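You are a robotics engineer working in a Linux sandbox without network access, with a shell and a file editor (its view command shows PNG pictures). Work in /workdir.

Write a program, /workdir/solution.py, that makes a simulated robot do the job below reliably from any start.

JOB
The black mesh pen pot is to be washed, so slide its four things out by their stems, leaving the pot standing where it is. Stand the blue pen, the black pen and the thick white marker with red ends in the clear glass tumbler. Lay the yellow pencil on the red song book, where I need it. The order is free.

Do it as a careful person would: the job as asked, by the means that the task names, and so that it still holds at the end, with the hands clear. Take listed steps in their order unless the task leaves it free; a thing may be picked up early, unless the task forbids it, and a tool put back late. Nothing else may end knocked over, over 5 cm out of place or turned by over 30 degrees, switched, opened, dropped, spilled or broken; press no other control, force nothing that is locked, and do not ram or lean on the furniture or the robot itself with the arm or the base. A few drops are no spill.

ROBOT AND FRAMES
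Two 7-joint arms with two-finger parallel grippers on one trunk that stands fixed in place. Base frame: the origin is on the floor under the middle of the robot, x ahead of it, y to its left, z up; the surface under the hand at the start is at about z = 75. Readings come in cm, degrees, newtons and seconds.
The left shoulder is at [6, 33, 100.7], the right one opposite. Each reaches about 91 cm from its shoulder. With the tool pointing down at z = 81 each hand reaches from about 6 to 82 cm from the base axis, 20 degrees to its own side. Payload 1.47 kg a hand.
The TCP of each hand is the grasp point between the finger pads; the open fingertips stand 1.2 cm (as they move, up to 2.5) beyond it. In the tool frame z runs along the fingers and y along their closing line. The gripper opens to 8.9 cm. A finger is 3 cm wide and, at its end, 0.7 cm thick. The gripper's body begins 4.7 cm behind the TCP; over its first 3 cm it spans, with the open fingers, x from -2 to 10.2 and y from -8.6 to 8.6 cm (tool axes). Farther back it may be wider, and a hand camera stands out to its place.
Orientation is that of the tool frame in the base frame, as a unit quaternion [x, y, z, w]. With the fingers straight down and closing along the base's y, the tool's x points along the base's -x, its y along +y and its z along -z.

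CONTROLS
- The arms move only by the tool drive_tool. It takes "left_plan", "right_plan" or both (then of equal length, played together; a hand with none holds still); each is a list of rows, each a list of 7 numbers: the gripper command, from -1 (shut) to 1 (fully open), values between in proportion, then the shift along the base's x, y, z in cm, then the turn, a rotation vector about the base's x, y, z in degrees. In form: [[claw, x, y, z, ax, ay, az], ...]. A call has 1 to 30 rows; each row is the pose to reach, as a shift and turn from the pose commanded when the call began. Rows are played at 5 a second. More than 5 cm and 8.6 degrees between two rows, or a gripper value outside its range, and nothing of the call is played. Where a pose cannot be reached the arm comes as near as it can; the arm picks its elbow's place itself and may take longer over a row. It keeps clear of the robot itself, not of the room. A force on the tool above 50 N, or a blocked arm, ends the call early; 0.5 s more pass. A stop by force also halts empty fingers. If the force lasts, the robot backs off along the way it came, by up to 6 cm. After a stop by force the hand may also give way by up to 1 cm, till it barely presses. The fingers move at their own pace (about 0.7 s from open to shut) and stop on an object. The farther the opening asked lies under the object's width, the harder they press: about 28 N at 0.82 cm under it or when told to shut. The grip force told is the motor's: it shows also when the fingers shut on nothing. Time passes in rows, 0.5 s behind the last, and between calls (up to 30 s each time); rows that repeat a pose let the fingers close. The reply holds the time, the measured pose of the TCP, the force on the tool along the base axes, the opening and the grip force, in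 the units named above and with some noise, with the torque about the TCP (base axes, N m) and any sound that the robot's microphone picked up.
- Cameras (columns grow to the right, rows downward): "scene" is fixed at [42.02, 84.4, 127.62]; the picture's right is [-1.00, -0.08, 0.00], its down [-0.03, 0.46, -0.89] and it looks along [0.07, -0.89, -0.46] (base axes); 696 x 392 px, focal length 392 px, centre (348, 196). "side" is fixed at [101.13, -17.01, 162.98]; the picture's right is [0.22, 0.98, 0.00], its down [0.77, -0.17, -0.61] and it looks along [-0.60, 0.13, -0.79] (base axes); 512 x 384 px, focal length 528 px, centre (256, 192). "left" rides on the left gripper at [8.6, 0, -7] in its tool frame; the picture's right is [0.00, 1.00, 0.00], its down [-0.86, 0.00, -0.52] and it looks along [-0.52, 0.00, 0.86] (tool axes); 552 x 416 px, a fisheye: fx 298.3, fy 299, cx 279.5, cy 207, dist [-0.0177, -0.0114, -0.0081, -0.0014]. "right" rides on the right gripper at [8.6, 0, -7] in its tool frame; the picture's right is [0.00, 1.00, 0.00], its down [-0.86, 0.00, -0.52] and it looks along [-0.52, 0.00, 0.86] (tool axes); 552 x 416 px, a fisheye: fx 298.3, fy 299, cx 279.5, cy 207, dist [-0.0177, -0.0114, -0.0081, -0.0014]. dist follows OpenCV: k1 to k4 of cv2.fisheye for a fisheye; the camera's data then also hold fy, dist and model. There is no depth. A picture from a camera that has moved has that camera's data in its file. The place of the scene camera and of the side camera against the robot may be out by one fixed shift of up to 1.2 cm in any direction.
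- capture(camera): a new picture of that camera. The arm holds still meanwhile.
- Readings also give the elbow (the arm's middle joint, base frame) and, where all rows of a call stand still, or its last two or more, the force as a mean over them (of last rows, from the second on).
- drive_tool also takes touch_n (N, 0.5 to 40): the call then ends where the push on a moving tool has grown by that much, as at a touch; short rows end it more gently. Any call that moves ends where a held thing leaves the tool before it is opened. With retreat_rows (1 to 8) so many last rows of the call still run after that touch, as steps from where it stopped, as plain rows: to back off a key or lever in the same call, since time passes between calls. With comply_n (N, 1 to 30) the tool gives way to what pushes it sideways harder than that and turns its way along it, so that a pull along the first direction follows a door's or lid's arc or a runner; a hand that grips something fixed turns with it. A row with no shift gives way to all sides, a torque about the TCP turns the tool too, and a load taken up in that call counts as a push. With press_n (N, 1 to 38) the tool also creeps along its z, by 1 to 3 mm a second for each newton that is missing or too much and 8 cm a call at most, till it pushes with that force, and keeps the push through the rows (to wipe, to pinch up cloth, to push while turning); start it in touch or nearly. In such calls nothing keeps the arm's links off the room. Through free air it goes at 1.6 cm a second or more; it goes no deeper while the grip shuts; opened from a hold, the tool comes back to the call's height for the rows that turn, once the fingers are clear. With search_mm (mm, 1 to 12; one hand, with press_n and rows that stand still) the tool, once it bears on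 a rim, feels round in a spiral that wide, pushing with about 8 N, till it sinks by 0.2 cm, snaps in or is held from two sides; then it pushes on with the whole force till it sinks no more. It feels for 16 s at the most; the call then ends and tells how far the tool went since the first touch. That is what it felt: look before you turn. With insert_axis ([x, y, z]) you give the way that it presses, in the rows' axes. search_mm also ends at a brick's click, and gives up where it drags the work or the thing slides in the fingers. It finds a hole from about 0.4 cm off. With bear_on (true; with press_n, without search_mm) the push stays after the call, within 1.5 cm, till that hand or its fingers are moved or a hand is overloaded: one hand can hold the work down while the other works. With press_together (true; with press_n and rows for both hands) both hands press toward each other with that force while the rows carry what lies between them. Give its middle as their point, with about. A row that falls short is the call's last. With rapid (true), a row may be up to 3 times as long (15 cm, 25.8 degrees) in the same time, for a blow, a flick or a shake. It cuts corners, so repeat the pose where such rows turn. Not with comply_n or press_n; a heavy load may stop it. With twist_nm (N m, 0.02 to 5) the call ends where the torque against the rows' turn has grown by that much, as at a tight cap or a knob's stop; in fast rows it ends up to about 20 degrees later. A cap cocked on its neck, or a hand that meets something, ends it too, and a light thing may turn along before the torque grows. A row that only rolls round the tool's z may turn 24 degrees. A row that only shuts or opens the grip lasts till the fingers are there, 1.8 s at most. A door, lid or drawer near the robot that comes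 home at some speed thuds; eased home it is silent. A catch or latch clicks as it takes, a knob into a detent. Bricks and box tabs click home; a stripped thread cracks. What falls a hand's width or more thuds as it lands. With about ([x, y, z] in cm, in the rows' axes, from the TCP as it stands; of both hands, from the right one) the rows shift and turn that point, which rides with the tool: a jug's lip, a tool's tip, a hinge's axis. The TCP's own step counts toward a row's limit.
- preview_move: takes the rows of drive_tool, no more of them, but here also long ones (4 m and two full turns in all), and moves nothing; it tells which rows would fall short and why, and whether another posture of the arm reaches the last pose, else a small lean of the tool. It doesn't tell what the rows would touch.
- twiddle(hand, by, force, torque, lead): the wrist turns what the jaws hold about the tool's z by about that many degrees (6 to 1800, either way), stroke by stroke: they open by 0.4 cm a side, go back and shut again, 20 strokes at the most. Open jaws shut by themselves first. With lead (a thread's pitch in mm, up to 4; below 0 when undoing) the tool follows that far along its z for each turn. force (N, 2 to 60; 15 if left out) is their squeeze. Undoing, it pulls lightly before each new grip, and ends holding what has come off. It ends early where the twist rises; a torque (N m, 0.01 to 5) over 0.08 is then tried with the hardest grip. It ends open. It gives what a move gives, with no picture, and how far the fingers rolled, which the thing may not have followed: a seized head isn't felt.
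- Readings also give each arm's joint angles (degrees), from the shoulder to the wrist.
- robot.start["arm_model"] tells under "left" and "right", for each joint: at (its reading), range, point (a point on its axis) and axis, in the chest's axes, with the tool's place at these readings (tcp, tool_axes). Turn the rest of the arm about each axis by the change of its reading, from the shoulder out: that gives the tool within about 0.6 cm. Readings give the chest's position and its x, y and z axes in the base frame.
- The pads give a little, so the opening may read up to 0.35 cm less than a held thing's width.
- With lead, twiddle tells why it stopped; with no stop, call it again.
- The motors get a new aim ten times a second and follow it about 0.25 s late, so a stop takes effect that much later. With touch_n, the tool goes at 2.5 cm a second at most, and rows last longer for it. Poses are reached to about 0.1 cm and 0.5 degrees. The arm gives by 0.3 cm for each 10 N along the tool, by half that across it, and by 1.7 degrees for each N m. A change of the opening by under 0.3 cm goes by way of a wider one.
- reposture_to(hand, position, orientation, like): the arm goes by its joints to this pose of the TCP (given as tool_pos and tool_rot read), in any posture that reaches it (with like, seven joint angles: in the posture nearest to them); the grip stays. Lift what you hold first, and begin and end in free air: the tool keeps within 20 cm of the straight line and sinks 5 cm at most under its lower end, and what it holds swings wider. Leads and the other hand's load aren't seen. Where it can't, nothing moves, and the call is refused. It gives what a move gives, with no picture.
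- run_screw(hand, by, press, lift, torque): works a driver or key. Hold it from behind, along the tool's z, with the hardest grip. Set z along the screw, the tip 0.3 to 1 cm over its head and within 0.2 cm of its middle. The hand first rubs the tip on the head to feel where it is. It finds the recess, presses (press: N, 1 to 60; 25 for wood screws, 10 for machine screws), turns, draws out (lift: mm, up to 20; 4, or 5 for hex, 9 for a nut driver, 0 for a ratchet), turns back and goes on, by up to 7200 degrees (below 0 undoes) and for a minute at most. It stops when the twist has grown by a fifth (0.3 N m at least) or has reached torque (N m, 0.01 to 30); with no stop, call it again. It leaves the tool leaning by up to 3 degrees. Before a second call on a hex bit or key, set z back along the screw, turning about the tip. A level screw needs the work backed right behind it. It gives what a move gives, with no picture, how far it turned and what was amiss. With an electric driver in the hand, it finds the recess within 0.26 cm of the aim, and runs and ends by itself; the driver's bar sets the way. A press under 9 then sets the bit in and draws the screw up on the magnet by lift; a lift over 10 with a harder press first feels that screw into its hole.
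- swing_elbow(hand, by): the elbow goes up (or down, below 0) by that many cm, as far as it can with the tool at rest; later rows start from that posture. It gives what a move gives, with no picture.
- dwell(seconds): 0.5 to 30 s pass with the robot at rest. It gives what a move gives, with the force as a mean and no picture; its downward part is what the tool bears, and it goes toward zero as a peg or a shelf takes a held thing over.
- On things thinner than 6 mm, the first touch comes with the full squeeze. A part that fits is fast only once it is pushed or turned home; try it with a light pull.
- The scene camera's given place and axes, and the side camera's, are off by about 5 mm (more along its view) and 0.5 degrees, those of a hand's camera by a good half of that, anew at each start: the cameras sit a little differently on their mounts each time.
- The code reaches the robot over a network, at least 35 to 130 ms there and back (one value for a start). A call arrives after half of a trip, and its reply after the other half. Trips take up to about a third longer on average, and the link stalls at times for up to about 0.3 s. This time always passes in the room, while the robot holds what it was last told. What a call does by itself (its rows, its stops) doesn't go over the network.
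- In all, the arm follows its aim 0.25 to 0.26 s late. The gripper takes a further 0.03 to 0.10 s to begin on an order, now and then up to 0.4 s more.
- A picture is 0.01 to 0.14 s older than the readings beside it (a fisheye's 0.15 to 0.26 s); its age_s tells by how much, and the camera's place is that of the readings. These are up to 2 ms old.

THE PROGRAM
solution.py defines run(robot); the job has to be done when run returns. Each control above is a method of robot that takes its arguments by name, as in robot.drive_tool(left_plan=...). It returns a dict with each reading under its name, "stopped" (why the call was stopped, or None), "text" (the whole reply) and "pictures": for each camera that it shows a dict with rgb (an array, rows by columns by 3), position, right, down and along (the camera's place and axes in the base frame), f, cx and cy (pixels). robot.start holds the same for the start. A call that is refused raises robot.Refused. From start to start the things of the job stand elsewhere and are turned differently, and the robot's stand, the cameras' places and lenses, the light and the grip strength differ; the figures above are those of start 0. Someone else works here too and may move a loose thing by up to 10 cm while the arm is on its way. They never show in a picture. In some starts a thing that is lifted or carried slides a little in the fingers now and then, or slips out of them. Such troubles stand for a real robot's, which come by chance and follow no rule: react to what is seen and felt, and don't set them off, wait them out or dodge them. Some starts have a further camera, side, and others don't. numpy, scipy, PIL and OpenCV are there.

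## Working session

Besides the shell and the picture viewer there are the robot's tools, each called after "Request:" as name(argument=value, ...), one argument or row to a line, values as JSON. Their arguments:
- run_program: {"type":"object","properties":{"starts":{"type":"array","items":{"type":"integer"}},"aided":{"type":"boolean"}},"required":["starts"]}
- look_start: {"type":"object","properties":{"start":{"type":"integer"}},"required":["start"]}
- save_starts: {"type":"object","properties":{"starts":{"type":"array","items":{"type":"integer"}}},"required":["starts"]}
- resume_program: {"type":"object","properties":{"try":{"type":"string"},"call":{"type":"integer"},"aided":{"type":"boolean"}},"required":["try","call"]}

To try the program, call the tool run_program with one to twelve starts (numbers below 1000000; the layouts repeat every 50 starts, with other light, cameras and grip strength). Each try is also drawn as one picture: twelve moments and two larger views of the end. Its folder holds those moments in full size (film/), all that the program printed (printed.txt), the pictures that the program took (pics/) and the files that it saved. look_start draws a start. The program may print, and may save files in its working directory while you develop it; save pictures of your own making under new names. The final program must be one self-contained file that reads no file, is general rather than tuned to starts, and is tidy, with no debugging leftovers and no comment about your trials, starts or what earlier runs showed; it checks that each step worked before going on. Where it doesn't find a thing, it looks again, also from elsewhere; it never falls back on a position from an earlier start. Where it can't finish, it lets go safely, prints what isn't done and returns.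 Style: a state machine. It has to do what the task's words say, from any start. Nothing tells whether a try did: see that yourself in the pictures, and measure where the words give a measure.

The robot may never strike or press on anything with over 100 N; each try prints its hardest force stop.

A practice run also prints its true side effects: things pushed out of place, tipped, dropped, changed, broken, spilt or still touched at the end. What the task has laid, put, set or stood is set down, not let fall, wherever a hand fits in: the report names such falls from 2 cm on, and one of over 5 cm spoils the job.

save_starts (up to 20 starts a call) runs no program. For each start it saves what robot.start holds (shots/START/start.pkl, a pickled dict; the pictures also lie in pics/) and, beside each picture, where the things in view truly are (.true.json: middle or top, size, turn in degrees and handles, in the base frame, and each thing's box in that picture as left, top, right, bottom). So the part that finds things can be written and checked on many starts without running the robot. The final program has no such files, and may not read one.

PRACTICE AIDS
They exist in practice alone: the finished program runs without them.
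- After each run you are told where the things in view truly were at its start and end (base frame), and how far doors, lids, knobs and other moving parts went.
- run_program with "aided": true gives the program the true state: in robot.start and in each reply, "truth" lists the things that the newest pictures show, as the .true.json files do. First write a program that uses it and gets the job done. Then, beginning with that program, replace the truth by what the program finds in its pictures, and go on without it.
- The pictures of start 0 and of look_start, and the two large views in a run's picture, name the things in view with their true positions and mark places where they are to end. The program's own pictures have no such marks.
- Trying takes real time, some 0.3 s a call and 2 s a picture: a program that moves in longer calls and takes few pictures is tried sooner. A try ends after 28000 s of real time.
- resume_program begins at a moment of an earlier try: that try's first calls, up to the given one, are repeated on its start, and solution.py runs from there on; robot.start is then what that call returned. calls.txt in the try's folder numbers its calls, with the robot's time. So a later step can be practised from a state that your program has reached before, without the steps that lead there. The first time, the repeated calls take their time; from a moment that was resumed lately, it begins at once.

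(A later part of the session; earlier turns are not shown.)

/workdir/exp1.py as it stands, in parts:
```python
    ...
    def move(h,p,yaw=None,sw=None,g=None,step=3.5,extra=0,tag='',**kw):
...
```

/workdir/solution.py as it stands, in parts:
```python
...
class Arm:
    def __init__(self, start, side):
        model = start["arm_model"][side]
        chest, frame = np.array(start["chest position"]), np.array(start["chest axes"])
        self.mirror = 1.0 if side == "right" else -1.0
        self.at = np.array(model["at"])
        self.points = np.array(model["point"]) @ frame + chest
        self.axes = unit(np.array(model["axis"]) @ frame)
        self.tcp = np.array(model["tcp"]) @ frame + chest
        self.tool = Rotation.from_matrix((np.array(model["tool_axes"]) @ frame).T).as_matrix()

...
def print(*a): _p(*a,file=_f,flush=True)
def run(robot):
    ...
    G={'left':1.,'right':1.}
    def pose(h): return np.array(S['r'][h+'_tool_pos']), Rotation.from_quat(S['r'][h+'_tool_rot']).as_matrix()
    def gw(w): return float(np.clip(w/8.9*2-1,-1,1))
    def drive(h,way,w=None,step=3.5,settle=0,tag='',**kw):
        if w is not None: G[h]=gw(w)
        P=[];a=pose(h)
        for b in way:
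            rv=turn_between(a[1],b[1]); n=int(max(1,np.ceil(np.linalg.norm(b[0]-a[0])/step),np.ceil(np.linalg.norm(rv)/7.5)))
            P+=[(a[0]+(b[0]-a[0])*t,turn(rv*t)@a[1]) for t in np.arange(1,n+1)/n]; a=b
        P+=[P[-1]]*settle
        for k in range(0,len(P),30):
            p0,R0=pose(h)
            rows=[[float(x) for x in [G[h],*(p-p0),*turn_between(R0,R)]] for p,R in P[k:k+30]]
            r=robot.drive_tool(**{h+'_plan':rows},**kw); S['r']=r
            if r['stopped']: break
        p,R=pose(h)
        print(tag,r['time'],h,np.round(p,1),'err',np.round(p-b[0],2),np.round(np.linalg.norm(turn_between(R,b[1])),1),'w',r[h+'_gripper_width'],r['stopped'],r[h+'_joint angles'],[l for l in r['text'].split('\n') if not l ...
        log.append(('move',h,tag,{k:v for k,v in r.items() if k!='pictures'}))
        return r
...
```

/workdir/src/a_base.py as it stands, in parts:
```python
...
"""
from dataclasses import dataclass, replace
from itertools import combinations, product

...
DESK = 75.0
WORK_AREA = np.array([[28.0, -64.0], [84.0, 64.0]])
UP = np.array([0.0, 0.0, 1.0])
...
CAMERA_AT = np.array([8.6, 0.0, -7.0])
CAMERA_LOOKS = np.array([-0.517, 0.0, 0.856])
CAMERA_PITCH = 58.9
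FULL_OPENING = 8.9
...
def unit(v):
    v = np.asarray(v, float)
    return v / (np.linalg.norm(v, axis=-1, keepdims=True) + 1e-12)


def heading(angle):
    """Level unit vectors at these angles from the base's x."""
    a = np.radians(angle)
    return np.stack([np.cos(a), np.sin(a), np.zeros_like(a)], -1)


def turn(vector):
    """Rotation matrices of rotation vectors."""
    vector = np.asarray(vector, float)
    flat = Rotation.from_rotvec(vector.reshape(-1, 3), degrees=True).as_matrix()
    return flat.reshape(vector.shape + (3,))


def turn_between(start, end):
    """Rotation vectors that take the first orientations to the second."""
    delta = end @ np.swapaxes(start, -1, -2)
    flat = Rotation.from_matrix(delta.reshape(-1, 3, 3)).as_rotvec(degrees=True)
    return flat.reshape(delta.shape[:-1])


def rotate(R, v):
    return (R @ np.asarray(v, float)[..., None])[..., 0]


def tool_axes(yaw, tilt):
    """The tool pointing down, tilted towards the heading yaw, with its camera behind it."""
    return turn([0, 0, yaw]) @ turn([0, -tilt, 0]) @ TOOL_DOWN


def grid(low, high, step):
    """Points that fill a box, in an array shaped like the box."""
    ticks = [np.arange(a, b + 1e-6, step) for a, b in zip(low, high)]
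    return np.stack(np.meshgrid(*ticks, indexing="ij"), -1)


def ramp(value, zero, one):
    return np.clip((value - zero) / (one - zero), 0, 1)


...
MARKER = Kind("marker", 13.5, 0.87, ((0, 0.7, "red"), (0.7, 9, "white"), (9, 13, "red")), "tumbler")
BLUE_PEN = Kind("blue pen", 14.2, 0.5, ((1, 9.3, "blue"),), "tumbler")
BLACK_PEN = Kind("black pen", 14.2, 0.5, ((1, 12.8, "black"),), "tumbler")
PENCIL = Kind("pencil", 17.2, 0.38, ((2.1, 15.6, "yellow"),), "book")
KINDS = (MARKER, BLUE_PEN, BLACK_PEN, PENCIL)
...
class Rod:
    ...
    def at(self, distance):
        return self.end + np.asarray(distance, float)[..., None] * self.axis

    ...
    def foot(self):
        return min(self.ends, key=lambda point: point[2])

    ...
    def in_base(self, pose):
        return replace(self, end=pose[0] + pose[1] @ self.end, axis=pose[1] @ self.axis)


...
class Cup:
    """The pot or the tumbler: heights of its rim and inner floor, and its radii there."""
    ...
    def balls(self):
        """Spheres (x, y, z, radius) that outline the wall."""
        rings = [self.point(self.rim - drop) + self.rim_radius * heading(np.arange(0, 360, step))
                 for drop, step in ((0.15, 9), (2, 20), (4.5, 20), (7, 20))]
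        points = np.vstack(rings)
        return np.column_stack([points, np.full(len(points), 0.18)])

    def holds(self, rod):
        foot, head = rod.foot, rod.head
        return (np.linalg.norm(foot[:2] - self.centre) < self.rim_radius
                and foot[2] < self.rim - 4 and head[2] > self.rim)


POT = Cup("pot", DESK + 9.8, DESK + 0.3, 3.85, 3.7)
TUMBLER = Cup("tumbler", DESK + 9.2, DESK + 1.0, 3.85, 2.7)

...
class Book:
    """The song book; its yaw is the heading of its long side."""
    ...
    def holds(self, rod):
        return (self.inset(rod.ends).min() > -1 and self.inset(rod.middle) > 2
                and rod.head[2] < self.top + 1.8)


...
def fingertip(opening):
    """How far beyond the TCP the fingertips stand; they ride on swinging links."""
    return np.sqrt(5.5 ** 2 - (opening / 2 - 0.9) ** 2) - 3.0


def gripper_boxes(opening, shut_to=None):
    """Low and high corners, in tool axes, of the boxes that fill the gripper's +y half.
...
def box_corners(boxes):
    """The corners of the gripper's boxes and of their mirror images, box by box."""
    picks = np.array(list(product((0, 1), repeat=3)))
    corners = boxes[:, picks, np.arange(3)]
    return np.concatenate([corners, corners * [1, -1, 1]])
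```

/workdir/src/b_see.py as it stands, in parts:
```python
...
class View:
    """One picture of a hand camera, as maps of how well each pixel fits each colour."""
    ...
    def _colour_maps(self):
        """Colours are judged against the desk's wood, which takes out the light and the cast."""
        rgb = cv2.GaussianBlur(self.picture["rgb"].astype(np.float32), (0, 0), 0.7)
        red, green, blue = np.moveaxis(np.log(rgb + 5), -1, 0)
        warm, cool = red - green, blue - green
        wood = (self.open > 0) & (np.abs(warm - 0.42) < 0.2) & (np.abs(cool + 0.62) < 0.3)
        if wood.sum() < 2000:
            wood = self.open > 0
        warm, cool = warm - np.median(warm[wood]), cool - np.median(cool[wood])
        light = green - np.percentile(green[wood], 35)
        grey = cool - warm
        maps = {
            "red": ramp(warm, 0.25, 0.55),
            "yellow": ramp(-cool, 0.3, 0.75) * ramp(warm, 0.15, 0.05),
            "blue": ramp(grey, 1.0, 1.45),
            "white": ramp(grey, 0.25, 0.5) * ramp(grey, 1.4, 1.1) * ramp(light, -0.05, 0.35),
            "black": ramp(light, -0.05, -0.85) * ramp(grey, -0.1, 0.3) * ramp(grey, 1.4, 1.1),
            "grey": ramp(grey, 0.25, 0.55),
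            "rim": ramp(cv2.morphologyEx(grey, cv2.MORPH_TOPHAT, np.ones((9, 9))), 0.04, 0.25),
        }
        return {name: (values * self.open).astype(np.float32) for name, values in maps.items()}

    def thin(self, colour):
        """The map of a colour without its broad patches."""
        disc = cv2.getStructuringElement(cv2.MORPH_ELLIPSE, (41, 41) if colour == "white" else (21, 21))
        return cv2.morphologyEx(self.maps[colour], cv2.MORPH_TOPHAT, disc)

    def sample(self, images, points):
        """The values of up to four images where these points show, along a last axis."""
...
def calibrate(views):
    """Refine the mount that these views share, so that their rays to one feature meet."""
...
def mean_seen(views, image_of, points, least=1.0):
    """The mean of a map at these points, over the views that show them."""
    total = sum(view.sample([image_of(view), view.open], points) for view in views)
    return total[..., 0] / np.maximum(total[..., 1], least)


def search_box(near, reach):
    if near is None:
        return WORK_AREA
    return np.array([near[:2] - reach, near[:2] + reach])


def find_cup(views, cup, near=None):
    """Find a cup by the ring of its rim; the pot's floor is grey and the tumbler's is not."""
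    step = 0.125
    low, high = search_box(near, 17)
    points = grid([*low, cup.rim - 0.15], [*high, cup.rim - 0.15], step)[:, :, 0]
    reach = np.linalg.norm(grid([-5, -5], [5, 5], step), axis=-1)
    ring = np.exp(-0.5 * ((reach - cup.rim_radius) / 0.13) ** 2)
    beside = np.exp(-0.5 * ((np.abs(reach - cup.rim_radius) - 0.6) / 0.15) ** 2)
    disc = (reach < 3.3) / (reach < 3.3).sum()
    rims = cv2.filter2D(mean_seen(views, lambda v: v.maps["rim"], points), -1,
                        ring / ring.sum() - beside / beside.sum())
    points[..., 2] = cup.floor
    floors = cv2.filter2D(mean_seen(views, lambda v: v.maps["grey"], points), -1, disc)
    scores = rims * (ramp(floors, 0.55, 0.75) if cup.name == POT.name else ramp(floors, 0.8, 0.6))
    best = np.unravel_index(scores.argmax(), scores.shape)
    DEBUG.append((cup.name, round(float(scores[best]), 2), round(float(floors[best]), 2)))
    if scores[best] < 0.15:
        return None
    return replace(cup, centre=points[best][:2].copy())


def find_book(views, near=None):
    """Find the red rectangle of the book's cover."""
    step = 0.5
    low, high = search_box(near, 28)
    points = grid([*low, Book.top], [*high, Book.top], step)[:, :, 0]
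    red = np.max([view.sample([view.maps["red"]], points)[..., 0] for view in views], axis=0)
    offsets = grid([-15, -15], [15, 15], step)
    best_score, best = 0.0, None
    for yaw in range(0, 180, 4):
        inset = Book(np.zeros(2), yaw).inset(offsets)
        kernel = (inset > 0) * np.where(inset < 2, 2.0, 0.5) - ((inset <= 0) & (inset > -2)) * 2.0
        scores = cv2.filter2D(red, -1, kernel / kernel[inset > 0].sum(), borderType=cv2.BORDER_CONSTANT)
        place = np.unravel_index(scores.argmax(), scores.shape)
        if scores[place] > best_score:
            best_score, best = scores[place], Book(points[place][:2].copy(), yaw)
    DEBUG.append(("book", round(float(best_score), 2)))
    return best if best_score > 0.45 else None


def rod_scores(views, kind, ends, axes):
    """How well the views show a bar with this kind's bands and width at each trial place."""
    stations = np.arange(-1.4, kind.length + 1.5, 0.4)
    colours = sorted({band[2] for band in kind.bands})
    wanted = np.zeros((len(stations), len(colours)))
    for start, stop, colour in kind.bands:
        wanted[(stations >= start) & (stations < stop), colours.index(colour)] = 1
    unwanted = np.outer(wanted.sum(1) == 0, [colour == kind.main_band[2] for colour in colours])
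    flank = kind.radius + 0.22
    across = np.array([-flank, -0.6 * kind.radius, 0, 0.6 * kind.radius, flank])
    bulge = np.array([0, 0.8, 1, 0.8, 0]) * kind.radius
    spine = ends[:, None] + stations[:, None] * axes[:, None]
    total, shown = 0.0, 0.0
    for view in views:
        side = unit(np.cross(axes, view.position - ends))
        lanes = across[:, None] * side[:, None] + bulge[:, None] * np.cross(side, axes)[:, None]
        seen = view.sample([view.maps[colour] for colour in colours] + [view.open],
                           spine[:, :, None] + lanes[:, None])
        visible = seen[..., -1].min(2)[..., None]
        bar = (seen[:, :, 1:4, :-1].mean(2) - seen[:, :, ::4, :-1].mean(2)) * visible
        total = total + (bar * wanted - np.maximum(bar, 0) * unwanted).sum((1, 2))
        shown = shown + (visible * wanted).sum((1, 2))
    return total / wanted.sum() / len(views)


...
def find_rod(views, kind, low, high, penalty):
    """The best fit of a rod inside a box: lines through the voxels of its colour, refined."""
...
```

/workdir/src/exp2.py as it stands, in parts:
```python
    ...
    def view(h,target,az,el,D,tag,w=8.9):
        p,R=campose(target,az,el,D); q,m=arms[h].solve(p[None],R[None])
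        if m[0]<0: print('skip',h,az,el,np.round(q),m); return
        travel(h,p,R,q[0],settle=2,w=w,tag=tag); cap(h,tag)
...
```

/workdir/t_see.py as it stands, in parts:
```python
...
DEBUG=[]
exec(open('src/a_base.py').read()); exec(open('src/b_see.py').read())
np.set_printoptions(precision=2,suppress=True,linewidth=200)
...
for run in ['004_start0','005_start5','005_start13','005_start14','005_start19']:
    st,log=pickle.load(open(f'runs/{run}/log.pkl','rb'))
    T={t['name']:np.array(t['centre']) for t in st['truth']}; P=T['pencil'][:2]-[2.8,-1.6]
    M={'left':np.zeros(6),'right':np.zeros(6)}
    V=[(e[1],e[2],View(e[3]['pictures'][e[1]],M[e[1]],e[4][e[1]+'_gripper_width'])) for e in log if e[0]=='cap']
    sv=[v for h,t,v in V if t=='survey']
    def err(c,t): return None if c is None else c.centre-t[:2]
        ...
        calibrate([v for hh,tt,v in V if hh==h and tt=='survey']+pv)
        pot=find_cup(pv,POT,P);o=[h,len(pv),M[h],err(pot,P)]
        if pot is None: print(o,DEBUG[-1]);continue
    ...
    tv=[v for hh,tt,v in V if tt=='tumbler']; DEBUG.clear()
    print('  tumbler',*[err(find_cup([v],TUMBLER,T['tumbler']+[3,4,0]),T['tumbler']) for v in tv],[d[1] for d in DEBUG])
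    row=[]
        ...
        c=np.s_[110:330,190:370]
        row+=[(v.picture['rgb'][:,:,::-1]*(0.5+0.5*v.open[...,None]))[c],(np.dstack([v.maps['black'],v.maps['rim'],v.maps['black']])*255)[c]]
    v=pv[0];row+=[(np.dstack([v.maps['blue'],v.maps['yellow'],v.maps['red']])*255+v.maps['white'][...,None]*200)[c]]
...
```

View /workdir/v/a.png

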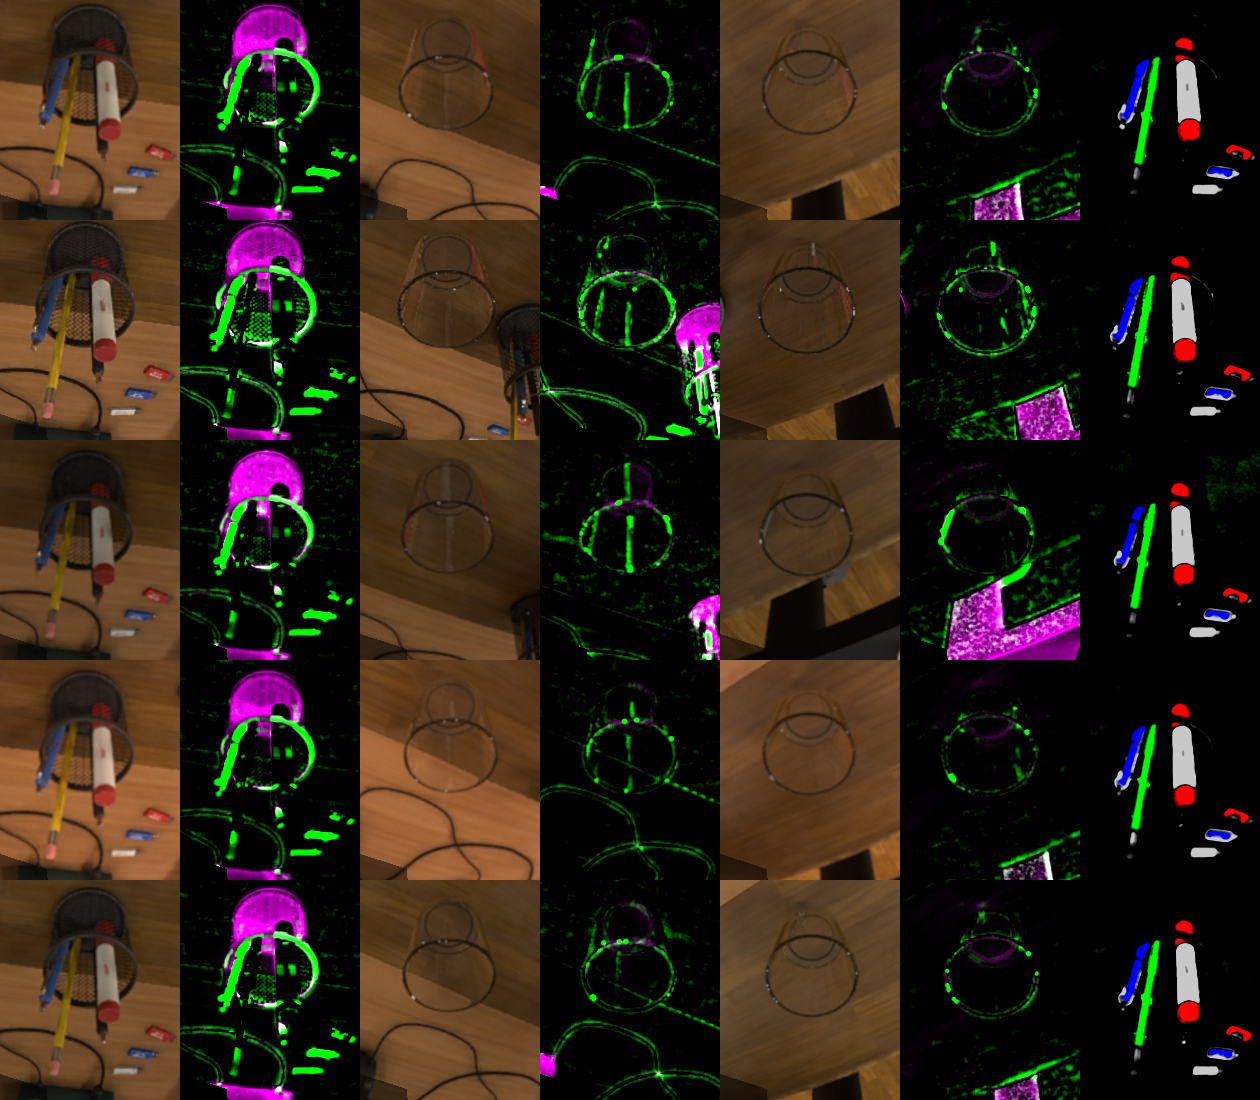

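```bash
cd /workdir; python3 - <<'E'
s=open('src/b_see.py').read()
i=s.index('        light = green - np'); j=s.index('    def thin(')
s=s[:i]+'''        self.light = np.log(rgb @ np.float32([0.3, 0.59, 0.11]) + 5)
        self.light -= np.percentile(self.light[wood], 35)
        grey = cool - warm
        red, blue = ramp(warm, 0.25, 0.55), ramp(grey, 1.0, 1.45)
        yellow = ramp(-cool, 0.3, 0.75) * ramp(warm, 0.15, 0.05)
        maps = {
            "red": red,
            "yellow": yellow,
            "blue": blue,
            "white": ramp(grey, 0.25, 0.5) * ramp(grey, 1.4, 1.1) * ramp(self.light, -0.05, 0.35),
            "black": ramp(self.light, 0.0, -0.85) * (1 - red) * (1 - blue) * (1 - yellow),
            "grey": ramp(grey, 0.25, 0.55),
        }
        return {name: (values * self.open).astype(np.float32) for name, values in maps.items()}

'''+s[j:]
i=s.index('def find_cup('); j=s.index('def find_book(')
s=s[:i]+'''def ring_evidence(view, points, step, radius):
    """For each grid point as the centre: how much of a ring is a dark line, and how much shows."""
    light, shows = np.moveaxis(view.sample([view.light, view.open], points), -1, 0)
    reach = int((radius + 0.5) / step) + 1
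    light, shows = np.pad(light, reach), np.pad(cv2.erode(shows.copy(), np.ones((7, 7))), reach)
    rows, columns = points.shape[:2]

    def shifted(image, offset):
        row, column = reach + np.rint(offset[:2] / step).astype(int)
        return image[row:row + rows, column:column + columns]

    found, shown = 0.0, 0.0
    spokes = heading(np.arange(0, 360, 7.5))
    for spoke in spokes:
        inside, on, outside = (shifted(light, spoke * (radius + gap)) for gap in (-0.4, 0, 0.4))
        visible = shifted(shows, spoke * radius)
        found = found + visible * ramp(np.minimum(inside, outside) - on, 0.0, 0.12)
        shown = shown + visible
    return np.array([found, shown]) / len(spokes)


def find_cup(views, cup, near=None):
    """Find a cup by the ring of its rim; the pot's floor is a grey disc, the tumbler's is wood."""
    step = 0.125
    low, high = search_box(near, 17)
    points = grid([*low, cup.rim - 0.15], [*high, cup.rim - 0.15], step)[:, :, 0]
    found, shown = sum(ring_evidence(view, points, step, cup.rim_radius) for view in views)
    rims = cv2.GaussianBlur(found / (shown + 0.25), (0, 0), 1)
    points[..., 2] = cup.floor
    grey = mean_seen(views, lambda view: view.maps["grey"], points)
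    reach = np.linalg.norm(grid([-5, -5], [5, 5], step), axis=-1)
    floor, around = (cv2.filter2D(grey, -1, part / part.sum())
                     for part in (reach < 3.7, (reach > 4.2) & (reach < 5)))
    if cup.name == POT.name:
        scores = rims * ramp(floor - around, 0.15, 0.4)
    else:
        scores = rims * ramp(floor, 0.7, 0.5)
    best = np.unravel_index(scores.argmax(), scores.shape)
    DEBUG.append((cup.name, round(float(scores[best]), 2), round(float(floor[best]), 2), round(float(around[best]), 2), round(float(scores[np.linalg.norm(points - points[best], axis=-1) > 2].max()), 2)))
    if scores[best] < 0.2:
        return None
    return replace(cup, centre=points[best][:2].copy())


'''+s[j:]
open('src/b_see.py','w').write(s)
t=open('t_see.py').read().replace("v.maps['rim']","v.maps['black']").replace("[d[1] for d in DEBUG]","[(d[1],d[4]) for d in DEBUG]").replace("err(pot,P)]","err(pot,P),DEBUG[-1][1:]]")
open('t_see.py','w').write(t)
E
time python3 t_see.py
```

```text
004_start0 [-0.5  -0.25] [-0.23  0.  ] [ 0.3 -0.4] [('pot', 0.23, 0.75, 0.17, 0.07), ('tumbler', 0.47, 0.01, 0.0, 0.25), ('book', 0.83)]
left 4 [-0.18  0.01 -0.09 -0.27  0.16 -0.18] [0. 0.] (0.33, 0.77, 0.22, 0.14) mar [0.09 0.   0.28] 0.75 blu [0.21 0.05 0.11] 0.57 bla [0.03 0.12 0.13] 0.47 head [ 3.02  1.63 89.71] pen [-0.03  0.12 -0.08] 0.48
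right 4 [-0.   -0.    0.05 -0.09  0.16  0.16] [ 0.12 -0.12] (0.27, 0.8, 0.27, 0.12) mar [-0.08 -0.04  0.  ] 0.77 blu [ 0.    0.05 -0.09] 0.54 bla [-0.22  0.03 -0.08] 0.37 head [ 2.9   1.62 89.49] pen [-0.19  0.02 -0.03] 0.63
  tumbler [-0.25  0.  ] [-0.12  0.  ] [0. 0.] [-0.12  0.12] [-0.25  0.12] [(0.48, 0.24), (0.54, 0.24), (0.6, 0.17), (0.57, 0.22), (0.56, 0.26)]
005_start5 [-0.38  0.12] [ 0.  -0.3] [ 0.3 -0.5] [('pot', 0.29, 0.76, 0.22, 0.09), ('tumbler', 0.31, 0.01, 0.0, 0.24), ('book', 0.83)]
left 4 [ 0.12 -0.   -0.35 -0.12  0.13  0.05] [ 0.   -0.12] (0.38, 0.76, 0.23, 0.11) mar [ 0.08 -0.19  0.45] 0.77 blu [ 0.2  -0.08  0.37] 0.53 bla [ 0.09 -0.11  0.3 ] 0.43 head [ 2.8   1.5  89.89] pen [ 0.   -0.03 -0.01] 0.49
right 4 [ 0.24  0.15  0.07 -0.    0.22  0.07] [0.12 0.12] (0.27, 0.81, 0.27, 0.11) mar [ 0.19  0.   -0.  ] 0.85 blu [ 0.14 -0.07 -0.09] 0.7 bla [ 0.03  0.02 -0.1 ] 0.33 head [ 3.26  1.74 89.45] pen [ 0.19 -0.04 -0.25] 0.68
  tumbler [-0.12 -0.12] [ 0.   -0.25] [0.25 0.  ] [0.12 0.  ] [0.   0.12] [(0.34, 0.26), (0.36, 0.26), (0.41, 0.24), (0.42, 0.27), (0.42, 0.23)]
005_start13 [ 0.   -0.12] [ 0.   -0.18] [ 0.1 -0.1] [('pot', 0.21, 0.76, 0.17, 0.1), ('tumbler', 0.52, 0.04, 0.0, 0.41), ('book', 0.81)]
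left 4 [-0.14  0.23 -0.12  0.05  0.27 -0.06] [ 0.12 -0.12] (0.35, 0.75, 0.19, 0.14) mar [ 0.15 -0.1   0.23] 0.74 blu [0.17 0.03 0.26] 0.47 bla [0.07 0.   0.23] 0.44 head [ 3.05  1.47 89.81] pen [ 0.04  0.01 -0.03] 0.48
right 4 [ 0.13 -0.14 -0.18  0.02  0.24  0.27] [-0.38  0.38] (0.24, 0.79, 0.24, 0.09) mar [-0.04 -0.05 -0.  ] 0.84 blu [ 0.07  0.04 -0.07] 0.57 bla [-0.31 -0.04 -0.1 ] 0.29 head [ 2.95  1.67 89.44] pen [-0.08  0.01 -0.01] 0.62
  tumbler [-0.12 -0.  ] [ 0.   -0.13] [ 0.25 -0.  ] [-0.12  0.25] [-0.12  0.12] [(0.54, 0.22), (0.5, 0.2), (0.58, 0.23), (0.56, 0.14), (0.56, 0.2)]
005_start14 [-0.5  -0.38] [-0.12 -0.1 ] [-0.3 -0.7] [('pot', 0.24, 0.74, 0.15, 0.1), ('tumbler', 0.49, 0.01, 0.0, 0.26), ('book', 0.86)]
left 4 [ 0.3   0.41  0.07 -0.03  0.26 -0.29] [0.12 0.  ] (0.28, 0.74, 0.2, 0.14) mar [0.04 0.01 0.14] 0.81 blu [ 0.16  0.04 -0.03] 0.58 bla [0.04 0.07 0.13] 0.44 head [ 2.85  1.74 89.71] pen [-0.08  0.14 -0.15] 0.49
right 4 [ 0.13 -0.06  0.01 -0.02 -0.12  0.2 ] [-0.12 -0.12] (0.31, 0.82, 0.25, 0.08) mar [-0.08 -0.1   0.25] 0.77 blu [-0.    0.06  0.15] 0.52 bla [-0.68 -0.47 -0.29] 0.3 head [ 3.21  2.03 89.07] pen [-0.23 -0.   -0.02] 0.59
  tumbler [0. 0.] [-0.12  0.12] [-0.25  0.  ] [-0.12 -0.12] [-0.12  0.  ] [(0.54, 0.22), (0.48, 0.24), (0.57, 0.28), (0.51, 0.27), (0.6, 0.22)]
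005_start19 [-0.5  -0.62] [-0.22 -0.05] [-0.3 -0.6] [('pot', 0.21, 0.76, 0.18, 0.08), ('tumbler', 0.42, 0.22, 0.13, 0.24), ('book', 0.83)]
left 4 [ 0.17  0.26 -0.11 -0.1   0.15 -0.19] [0.   0.12] (0.31, 0.81, 0.23, 0.08) mar [ 0.08 -0.05  0.17] 0.87 blu [0.18 0.01 0.02] 0.61 bla [0.01 0.06 0.13] 0.38 head [ 2.85  1.62 89.72] pen [ 0.09  0.03 -0.12] 0.41
right 4 [-0.08 -0.17  0.03 -0.1  -0.03  0.1 ] [ 0.   -0.38] (0.24, 0.81, 0.24, 0.11) mar [-0.02 -0.17  0.  ] 0.79 blu [-0.02 -0.03  0.05] 0.54 bla [-0.69 -0.52 -0.24] 0.34 head [ 3.07  1.85 89.16] pen [-0.24 -0.06 -0.03] 0.64
  tumbler [-0.12 -0.13] [-0.12 -0.13] [ 0.   -0.13] [-0.12 -0.  ] [-0.25 -0.  ] [(0.6, 0.24), (0.58, 0.25), (0.56, 0.18), (0.56, 0.18), (0.59, 0.26)]
real	0m24.931s
user	0m25.543s
sys	0m0.980s
```

```bash
cd /workdir; python3 - <<'E'
s=open('src/b_see.py').read()
s=s.replace('''        bar = (seen[:, :, 1:4, :-1].mean(2) - seen[:, :, ::4, :-1].mean(2)) * visible
''','''        beside = seen[:, :, ::4, :-1]
        bar = (seen[:, :, 1:4, :-1].mean(2) - 0.8 * beside.max(2) - 0.2 * beside.min(2)) * visible
''').replace("flank = kind.radius + 0.22","flank = kind.radius + 0.3")
s=s.replace('''    return np.array([found, shown]) / len(spokes)
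''','''    found = cv2.GaussianBlur(found, (0, 0), 0.8) - cv2.blur(found, (21, 21))
    return np.array([(found + cv2.dilate(found, np.ones((5, 5)))) / 2, shown]) / len(spokes)
''').replace("rims = cv2.GaussianBlur(found / (shown + 0.25), (0, 0), 1)","rims = found / (shown + 0.3)").replace("scores = rims * ramp(floor - around, 0.15, 0.4)","scores = 0.5 * (rims + floor - around)").replace("if scores[best] < 0.2:","if scores[best] < 0.1:")
open('src/b_see.py','w').write(s)
E
time python3 t_see.py | sed 's/mar .* bla/bla/; s/pen \[.*//'; cat > t_ring.py <<'E'
import sys,time,pickle
DEBUG=[]
exec(open('src/a_base.py').read()); exec(open('src/b_see.py').read())
np.set_printoptions(precision=2,suppress=True,linewidth=200)
for run in ['004_start0','005_start5']:
    st,log=pickle.load(open(f'runs/{run}/log.pkl','rb'))
    T={t['name']:np.array(t['centre']) for t in st['truth']}
    m=np.zeros(6)
    V=[(e[2],View(e[3]['pictures'][e[1]],m,8.9)) for e in log if e[0]=='cap' and e[1]=='right']
    calibrate([v for t,v in V][:7])
    for name,tag,cup in (('tumbler','tumbler',TUMBLER),('pen pot','pot',POT)):
      for r in (3.75,3.85,3.95):
        o=[]
        for dz in (-0.4,-0.2,0,0.2):
            find_cup([v for t,v in V if t==tag],replace(cup,rim=cup.rim+dz,rim_radius=r),T[name]);o.append(DEBUG[-1][1])
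        print(run,name,r,o)
E
python3 t_ring.py
```

```text
004_start0 [-0.38 -0.12] [-0.23  0.  ] [ 0.3 -0.4] [('pot', 0.37, 0.76, 0.16, 0.26), ('tumbler', 0.4, 0.01, 0.0, 0.21), ('book', 0.83)]
left 4 [-0.18  0.01 -0.09 -0.27  0.16 -0.18] [0. 0.] (0.39, 0.77, 0.22, 0.22) bla [0.07 0.17 0.14] 0.44 head [ 2.89  1.57 89.73] 
right 4 [-0.   -0.    0.05 -0.09  0.16  0.16] [-0.12 -0.12] (0.37, 0.81, 0.25, 0.21) bla [-0.32 -0.04 -0.07] 0.35 head [ 2.97  1.72 89.47] 
  tumbler [-0.25  0.  ] [-0.12  0.  ] [0. 0.] [-0.12  0.12] [-0.25  0.12] [(0.39, 0.18), (0.44, 0.18), (0.49, 0.13), (0.46, 0.16), (0.46, 0.17)]
005_start5 [-0.12 -0.12] [ 0.   -0.18] [ 0.3 -0.5] [('pot', 0.38, 0.76, 0.2, 0.24), ('tumbler', 0.26, 0.01, 0.0, 0.19), ('book', 0.83)]
left 4 [ 0.12 -0.   -0.35 -0.12  0.13  0.05] [ 0.12 -0.12] (0.41, 0.77, 0.23, 0.21) bla [ 0.11 -0.1   0.34] 0.39 head [ 2.77  1.45 89.93] 
right 4 [ 0.24  0.15  0.07 -0.    0.22  0.07] [0.   0.12] (0.36, 0.81, 0.25, 0.2) bla [ 0.06  0.03 -0.08] 0.29 head [ 3.12  1.7  89.49] 
  tumbler [-0.12 -0.25] [ 0.   -0.25] [0.25 0.  ] [0.12 0.  ] [0.   0.12] [(0.23, 0.19), (0.23, 0.17), (0.28, 0.16), (0.29, 0.16), (0.29, 0.14)]
005_start13 [ 0.   -0.25] [-0.12 -0.18] [ 0.1 -0.1] [('pot', 0.35, 0.76, 0.17, 0.34), ('tumbler', 0.43, 0.04, 0.0, 0.32), ('book', 0.81)]
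left 4 [-0.14  0.23 -0.12  0.05  0.27 -0.06] [ 0.12 -0.12] (0.41, 0.75, 0.19, 0.22) bla [0.13 0.06 0.25] 0.4 head [ 2.97  1.46 89.84] 
right 4 [ 0.13 -0.14 -0.18  0.02  0.24  0.27] [-0.25  0.  ] (0.37, 0.8, 0.2, 0.18) bla [ 0.19  0.68 -0.05] 0.26 head [ 2.4   1.68 89.54] 
  tumbler [-0.12 -0.  ] [ 0.   -0.13] [ 0.25 -0.  ] [-0.12  0.25] [-0.12  0.12] [(0.45, 0.16), (0.4, 0.15), (0.47, 0.16), (0.46, 0.1), (0.47, 0.13)]
005_start14 [-0.38 -0.25] [-0.12 -0.1 ] [-0.3 -0.7] [('pot', 0.38, 0.74, 0.15, 0.29), ('tumbler', 0.43, 0.01, 0.0, 0.22), ('book', 0.86)]
left 4 [ 0.3   0.41  0.07 -0.03  0.26 -0.29] [0. 0.] (0.37, 0.75, 0.2, 0.22) bla [ 0.07  0.12 -0.06] 0.41 head [ 2.76  1.67 89.54] 
right 4 [ 0.13 -0.06  0.01 -0.02 -0.12  0.2 ] [-0.12 -0.12] (0.4, 0.82, 0.25, 0.2) bla [-0.72 -0.48 -0.27] 0.3 head [ 2.99  2.12 89.1 ] 
  tumbler [0. 0.] [-0.12  0.12] [-0.25  0.  ] [-0.12 -0.12] [-0.12  0.  ] [(0.44, 0.17), (0.39, 0.19), (0.48, 0.2), (0.41, 0.18), (0.51, 0.14)]
005_start19 [-0.38 -0.38] [-0.22 -0.05] [-0.3 -0.6] [('pot', 0.39, 0.78, 0.15, 0.27), ('tumbler', 0.35, 0.22, 0.13, 0.2), ('book', 0.83)]
left 4 [ 0.17  0.26 -0.11 -0.1   0.15 -0.19] [0. 0.] (0.39, 0.81, 0.22, 0.17) bla [0.04 0.13 0.07] 0.34 head [ 2.81  1.55 89.66] 
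right 4 [-0.08 -0.17  0.03 -0.1  -0.03  0.1 ] [-0.25 -0.25] (0.37, 0.82, 0.24, 0.19) bla [-0.64 -0.5  -0.24] 0.32 head [ 3.07  1.98 89.16] 
  tumbler [-0.12 -0.13] [-0.12 -0.13] [ 0.   -0.13] [-0.12 -0.  ] [-0.25 -0.  ] [(0.5, 0.18), (0.48, 0.18), (0.45, 0.13), (0.46, 0.13), (0.49, 0.17)]
004_start0 tumbler 3.75 [0.19, 0.25, 0.32, 0.4]
004_start0 tumbler 3.85 [0.25, 0.35, 0.47, 0.56]
004_start0 tumbler 3.95 [0.29, 0.4, 0.5, 0.54]
004_start0 pen pot 3.75 [0.31, 0.34, 0.36, 0.36]
004_start0 pen pot 3.85 [0.35, 0.37, 0.38, 0.35]
004_start0 pen pot 3.95 [0.38, 0.39, 0.37, 0.34]
005_start5 tumbler 3.75 [0.18, 0.22, 0.22, 0.23]
005_start5 tumbler 3.85 [0.22, 0.26, 0.3, 0.31]
005_start5 tumbler 3.95 [0.33, 0.4, 0.42, 0.36]
005_start5 pen pot 3.75 [0.32, 0.35, 0.34, 0.33]
005_start5 pen pot 3.85 [0.34, 0.34, 0.33, 0.31]
005_start5 pen pot 3.95 [0.35, 0.35, 0.32, 0.29]
real	0m28.498s
user	0m29.298s
sys	0m0.844s
```

```bash
cd /workdir; python3 - <<'E'
import re
s=open('src/a_base.py').read()
s=s.replace("from dataclasses import dataclass, replace\n","from collections import Counter\nfrom dataclasses import dataclass, replace\nfrom enum import Enum, auto\n")
s=s.replace('POT = Cup("pot", DESK + 9.8, DESK + 0.3, 3.85, 3.7)','POT = Cup("pot", DESK + 9.7, DESK + 0.35, 3.9, 3.7)').replace('DESK + 1.0, 3.85, 2.7)','DESK + 1.0, 3.92, 2.7)').replace("((0.15, 9),","((0.05, 9),")
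open('src/a_base.py','w').write(s)
s=open('src/b_see.py').read()
s=s.replace("points = grid([*low, cup.rim - 0.15], [*high, cup.rim - 0.15], step)","points = grid([*low, cup.rim], [*high, cup.rim], step)")
i=s.index('        maps = {'); j=s.index('        return {name: (values')
s=s[:i]+'''        white = ramp(grey, 0.25, 0.5) * ramp(grey, 1.4, 1.1) * ramp(self.light, -0.05, 0.35)
        plain = (1 - red) * (1 - blue) * (1 - yellow)
        maps = {
            "red": red,
            "yellow": yellow,
            "blue": blue,
            "white": white,
            "black": ramp(self.light, 0.0, -0.85) * plain,
            "grey": ramp(grey, 0.25, 0.55),
            "wood": ramp(grey, 0.55, 0.35) * ramp(self.light, -1.0, -0.7) * plain,
            "plain": plain * (1 - white),
        }
'''+s[j:]
s=s.replace('''    if cup.name == POT.name:
        scores = 0.5 * (rims + floor - around)
    else:
        scores = rims * ramp(floor, 0.7, 0.5)
''','''    scores = 0.5 * (rims + floor - around) if cup.name == POT.name else rims * ramp(floor, 0.7, 0.5)
    wood = cv2.blur(mean_seen(views, lambda view: view.maps["wood"], points), (141, 141))
    scores = scores * ramp(wood, 0.25, 0.45)
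    for place in not_at:
        scores[np.linalg.norm(points[..., :2] - place, axis=-1) < 5] = 0
''').replace("def find_cup(views, cup, near=None):","def find_cup(views, cup, near=None, not_at=()):").replace("if scores[best] < 0.1:","if scores[best] < 0.22:")
s=s.replace("    DEBUG.append((cup.name, round(float(scores[best]), 2), round(float(floor[best]), 2), round(float(around[best]), 2), round(float(scores[np.linalg.norm(points - points[best], axis=-1) > 2].max()), 2)))\n",
"    trace('cup', cup.name, len(views), points[best][:2], 'score %.2f floor %.2f around %.2f wood %.2f second %.2f' % (scores[best], floor[best], around[best], wood[best], scores[np.linalg.norm(points - points[best], axis=-1) > 4].max()))\n")
s=s.replace('''    DEBUG.append(("book", round(float(best_score), 2)))\n''','''    trace('book', len(views), best, 'score %.2f' % best_score)\n''')
s=s.replace('''        seen = view.sample([view.maps[colour] for colour in colours] + [view.open],
''','''        telling = view.maps["plain"] if colours == ["black"] else view.open
        seen = view.sample([view.maps[colour] for colour in colours] + [telling],
''').replace("    total, shown = 0.0, 0.0\n    for view in views:\n        side","    total = 0.0\n    for view in views:\n        side").replace("        shown = shown + (visible * wanted).sum((1, 2))\n","")
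s+='''def standing_in(cup, kind):
    """A penalty for the places of a rod that does not stand on this cup's floor."""
    def penalty(ends, axes):
        feet = ends + kind.length * axes * (axes[:, 2:] < 0)
        rise = (cup.rim - feet[:, 2:]) / np.maximum(np.abs(axes[:, 2:]), 0.3)
        at_rim = feet + rise * axes * np.sign(axes[:, 2:])
        outside = (np.maximum(np.linalg.norm(feet[:, :2] - cup.centre, axis=1) - cup.floor_radius, 0)
                   + np.maximum(np.linalg.norm(at_rim[:, :2] - cup.centre, axis=1) - cup.rim_radius, 0))
        return 0.05 * np.abs(feet[:, 2] - cup.floor) + 0.1 * outside
    return penalty


def lying_about(kind):
    """A penalty for the places of a rod that does not lie on the desk or the book."""
    def penalty(ends, axes):
        heights = ends[:, 2:] + axes[:, 2:] * [0, kind.length] - DESK - kind.radius
        sunk, afloat = np.maximum(-heights, 0), np.maximum(heights - 1.4, 0)
        return (0.1 * sunk + 0.02 * np.minimum(afloat, 3) + 0.005 * np.abs(heights)).sum(1)
    return penalty


def find_clutter(views, known):
    """Spheres over the broad patches of the desk that are neither wood nor a known thing."""
    points = grid([*WORK_AREA[0], DESK], [*WORK_AREA[1], DESK], 0.5)[:, :, 0]
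    seen = np.array([view.sample([view.maps["wood"], view.open], points) for view in views])
    taken = (seen[..., 0].max(0) < 0.5) & (seen[..., 1].max(0) > 0.5) & (known.book.inset(points) < -2)
    for cup in (known.pot, known.tumbler):
        taken &= np.linalg.norm(points[..., :2] - cup.centre, axis=-1) > 8
    taken = cv2.erode(taken.astype(np.uint8), np.ones((7, 7)))
    places = points[::4, ::4][taken[::4, ::4] > 0]
    return np.vstack([np.column_stack([places + height * UP, np.full(len(places), 2.5)])
                      for height in (2, 6)])


'''
open('src/b_see.py','w').write(s)
E
cat > src/c_move.py <<'E'
# ---------------------------------------------------------------- the arms

class Arm:
    """An arm's kinematics, for judging which poses it reaches with its elbow up."""

    LOW = np.array([-100, -60, -175, 45, -130, 18, -166])
    HIGH = np.array([130, 100, 175, 165, 130, 135, 166])

    def __init__(self, start, side):
        model = start["arm_model"][side]
        chest, frame = np.array(start["chest position"]), np.array(start["chest axes"])
        self.mirror = 1.0 if side == "right" else -1.0
        self.at = np.array(model["at"])
        self.points = np.array(model["point"]) @ frame + chest
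        self.axes = unit(np.array(model["axis"]) @ frame)
        self.tcp = np.array(model["tcp"]) @ frame + chest
        self.tool = Rotation.from_matrix((np.array(model["tool_axes"]) @ frame).T).as_matrix()

    def bearing(self, points):
        """The heading of points as seen from the shoulder."""
        offset = points - self.points[0]
        return np.degrees(np.arctan2(offset[..., 1], offset[..., 0]))

    def forward(self, joints):
        """Tool places, tool axes and Jacobians for rows of joint angles."""
        count = len(joints)
        R, shift = np.tile(np.eye(3), (count, 1, 1)), np.zeros((count, 3))
        axes, points = np.empty((2, count, 7, 3))
        for i in range(7):
            axes[:, i], points[:, i] = R @ self.axes[i], R @ self.points[i] + shift
            R = R @ turn((joints[:, i, None] - self.at[i]) * self.axes[i])
            shift = points[:, i] - R @ self.points[i]
        tcp = R @ self.tcp + shift
        linear = np.radians(np.cross(axes, tcp[:, None] - points))
        return tcp, R @ self.tool, np.concatenate([linear, axes / 3], 2).transpose(0, 2, 1)

    def solve(self, p, R, seed=None):
        """Joint angles for poses, and by how many degrees each keeps inside the easy range."""
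        if seed is None:
            joints = np.tile([0.0, 10, 0, 90, 0, 80, 0], (len(p), 1))
            joints[:, 0] = self.mirror * self.bearing(p - 25 * R[:, :, 2])
            _, now, jacobian = self.forward(joints)
            joints[:, 6] = 3 * (turn_between(now, R) * jacobian[:, 3:, 6]).sum(1)
        else:
            joints = np.array(np.broadcast_to(seed, (len(p), 7)))
        for _ in range(25):
            place, now, jacobian = self.forward(joints)
            error = np.concatenate([p - place, turn_between(now, R) / 3], 1)
            jacobian[:, :, 2] = 0
            back = jacobian.transpose(0, 2, 1)
            step = rotate(back, np.linalg.solve(jacobian @ back + 1e-3 * np.eye(6), error[..., None])[..., 0])
            joints += step / np.maximum(1, np.abs(step).max(1, keepdims=True) / 20)
            if np.abs(step).max() < 0.05:
                break
        if seed is None:
            joints[:, 6] = (joints[:, 6] + 180) % 360 - 180
        margin = np.minimum(joints - self.LOW, self.HIGH - joints).min(1)
        return joints, np.where(np.abs(error).max(1) < 0.3, margin, -99.0)


class Hand:
    """One arm with its gripper and camera, and their latest readings."""

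    def __init__(self, robot, side):
        self.robot, self.side = robot, side
        self.arm = Arm(robot.start, side)
        self.mount = np.zeros(6)
        self.calibration_views = []
        self.asked_opening = FULL_OPENING
        self.held = None
        self.parked = False
        self.read(robot.start)

    def read(self, reply):
        rotation = Rotation.from_quat(reply[self.side + "_tool_rot"]).as_matrix()
        self.pose = np.array(reply[self.side + "_tool_pos"]), rotation
        self.joints = np.array(reply[self.side + "_joint angles"])
        self.opening = reply[self.side + "_gripper_width"]
        self.stopped = reply["stopped"]

    def upright_joints(self):
        """The joint angles that give the present pose with the elbow up."""
        joints = self.arm.solve(self.pose[0][None], self.pose[1][None])[0][0]
        joints[6] += 360 * np.round((self.joints[6] - joints[6]) / 360)
        return joints

    def drive(self, way, step=3.0, settle=0, **options):
        """Go through these poses in straight lines; true if the tool arrived at the last."""
        poses, last = [], self.pose
        for pose in way:
            shift, twist = pose[0] - last[0], turn_between(last[1], pose[1])
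            count = int(np.ceil(max(np.linalg.norm(shift) / step, np.linalg.norm(twist) / 7.5, 1)))
            poses += [(last[0] + shift * part, turn(twist * part) @ last[1])
                      for part in np.arange(1, count + 1) / count]
            last = pose
        poses += [last] * settle
        claw = 2 * self.asked_opening / FULL_OPENING - 1
        self.parked = False
        for first in range(0, len(poses), 30):
            rows = [[claw, *(p - self.pose[0]), *turn_between(self.pose[1], R)]
                    for p, R in poses[first:first + 30]]
            self.read(self.robot.drive_tool(**{self.side + "_plan": np.array(rows).tolist()}, **options))
            if self.stopped or not self.is_at(poses[first:first + 30][-1]):
                trace('   drive ended', self.stopped, self.pose[0], 'goal', last[0], self.joints)
                return False
        return True

    def is_at(self, pose):
        return (np.linalg.norm(pose[0] - self.pose[0]) < 0.7
                and np.linalg.norm(turn_between(self.pose[1], pose[1])) < 3)

    def shift(self, vector, **options):
        return self.drive([(self.pose[0] + vector, self.pose[1])], **options)

    def grip(self, opening):
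        """Open or shut the fingers where the tool stands."""
        self.asked_opening = opening
        claw = 2 * opening / FULL_OPENING - 1
        self.read(self.robot.drive_tool(**{self.side + "_plan": [[claw, 0, 0, 0, 0, 0, 0]] * 3}))

    def raise_elbow(self):
        if abs(self.joints[2]) > 25:
            before = self.joints
            try:
                self.read(self.robot.swing_elbow(hand=self.side, by=15))
            except self.robot.Refused:
                pass
            trace('   elbow', before, self.joints)

    def still_holds(self):
        """Whether the fingers have a stem between them; forgets the held thing if not."""
        if self.held is not None and self.opening < self.held.kind.radius * 0.6:
            self.held = None
        return self.held is not None

    def look(self):
        picture = self.robot.capture(camera=self.side)["pictures"][self.side]
        return View(picture, self.mount, self.opening)

    def learn_mount(self, views):
        """Calibrate the camera on the first dozen pictures that the empty hand takes."""
        if self.held is None and len(self.calibration_views) < 12:
            self.calibration_views += views
            calibrate(self.calibration_views)
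            trace('mount', self.side, len(self.calibration_views), self.mount)


# ---------------------------------------------------------------- planning

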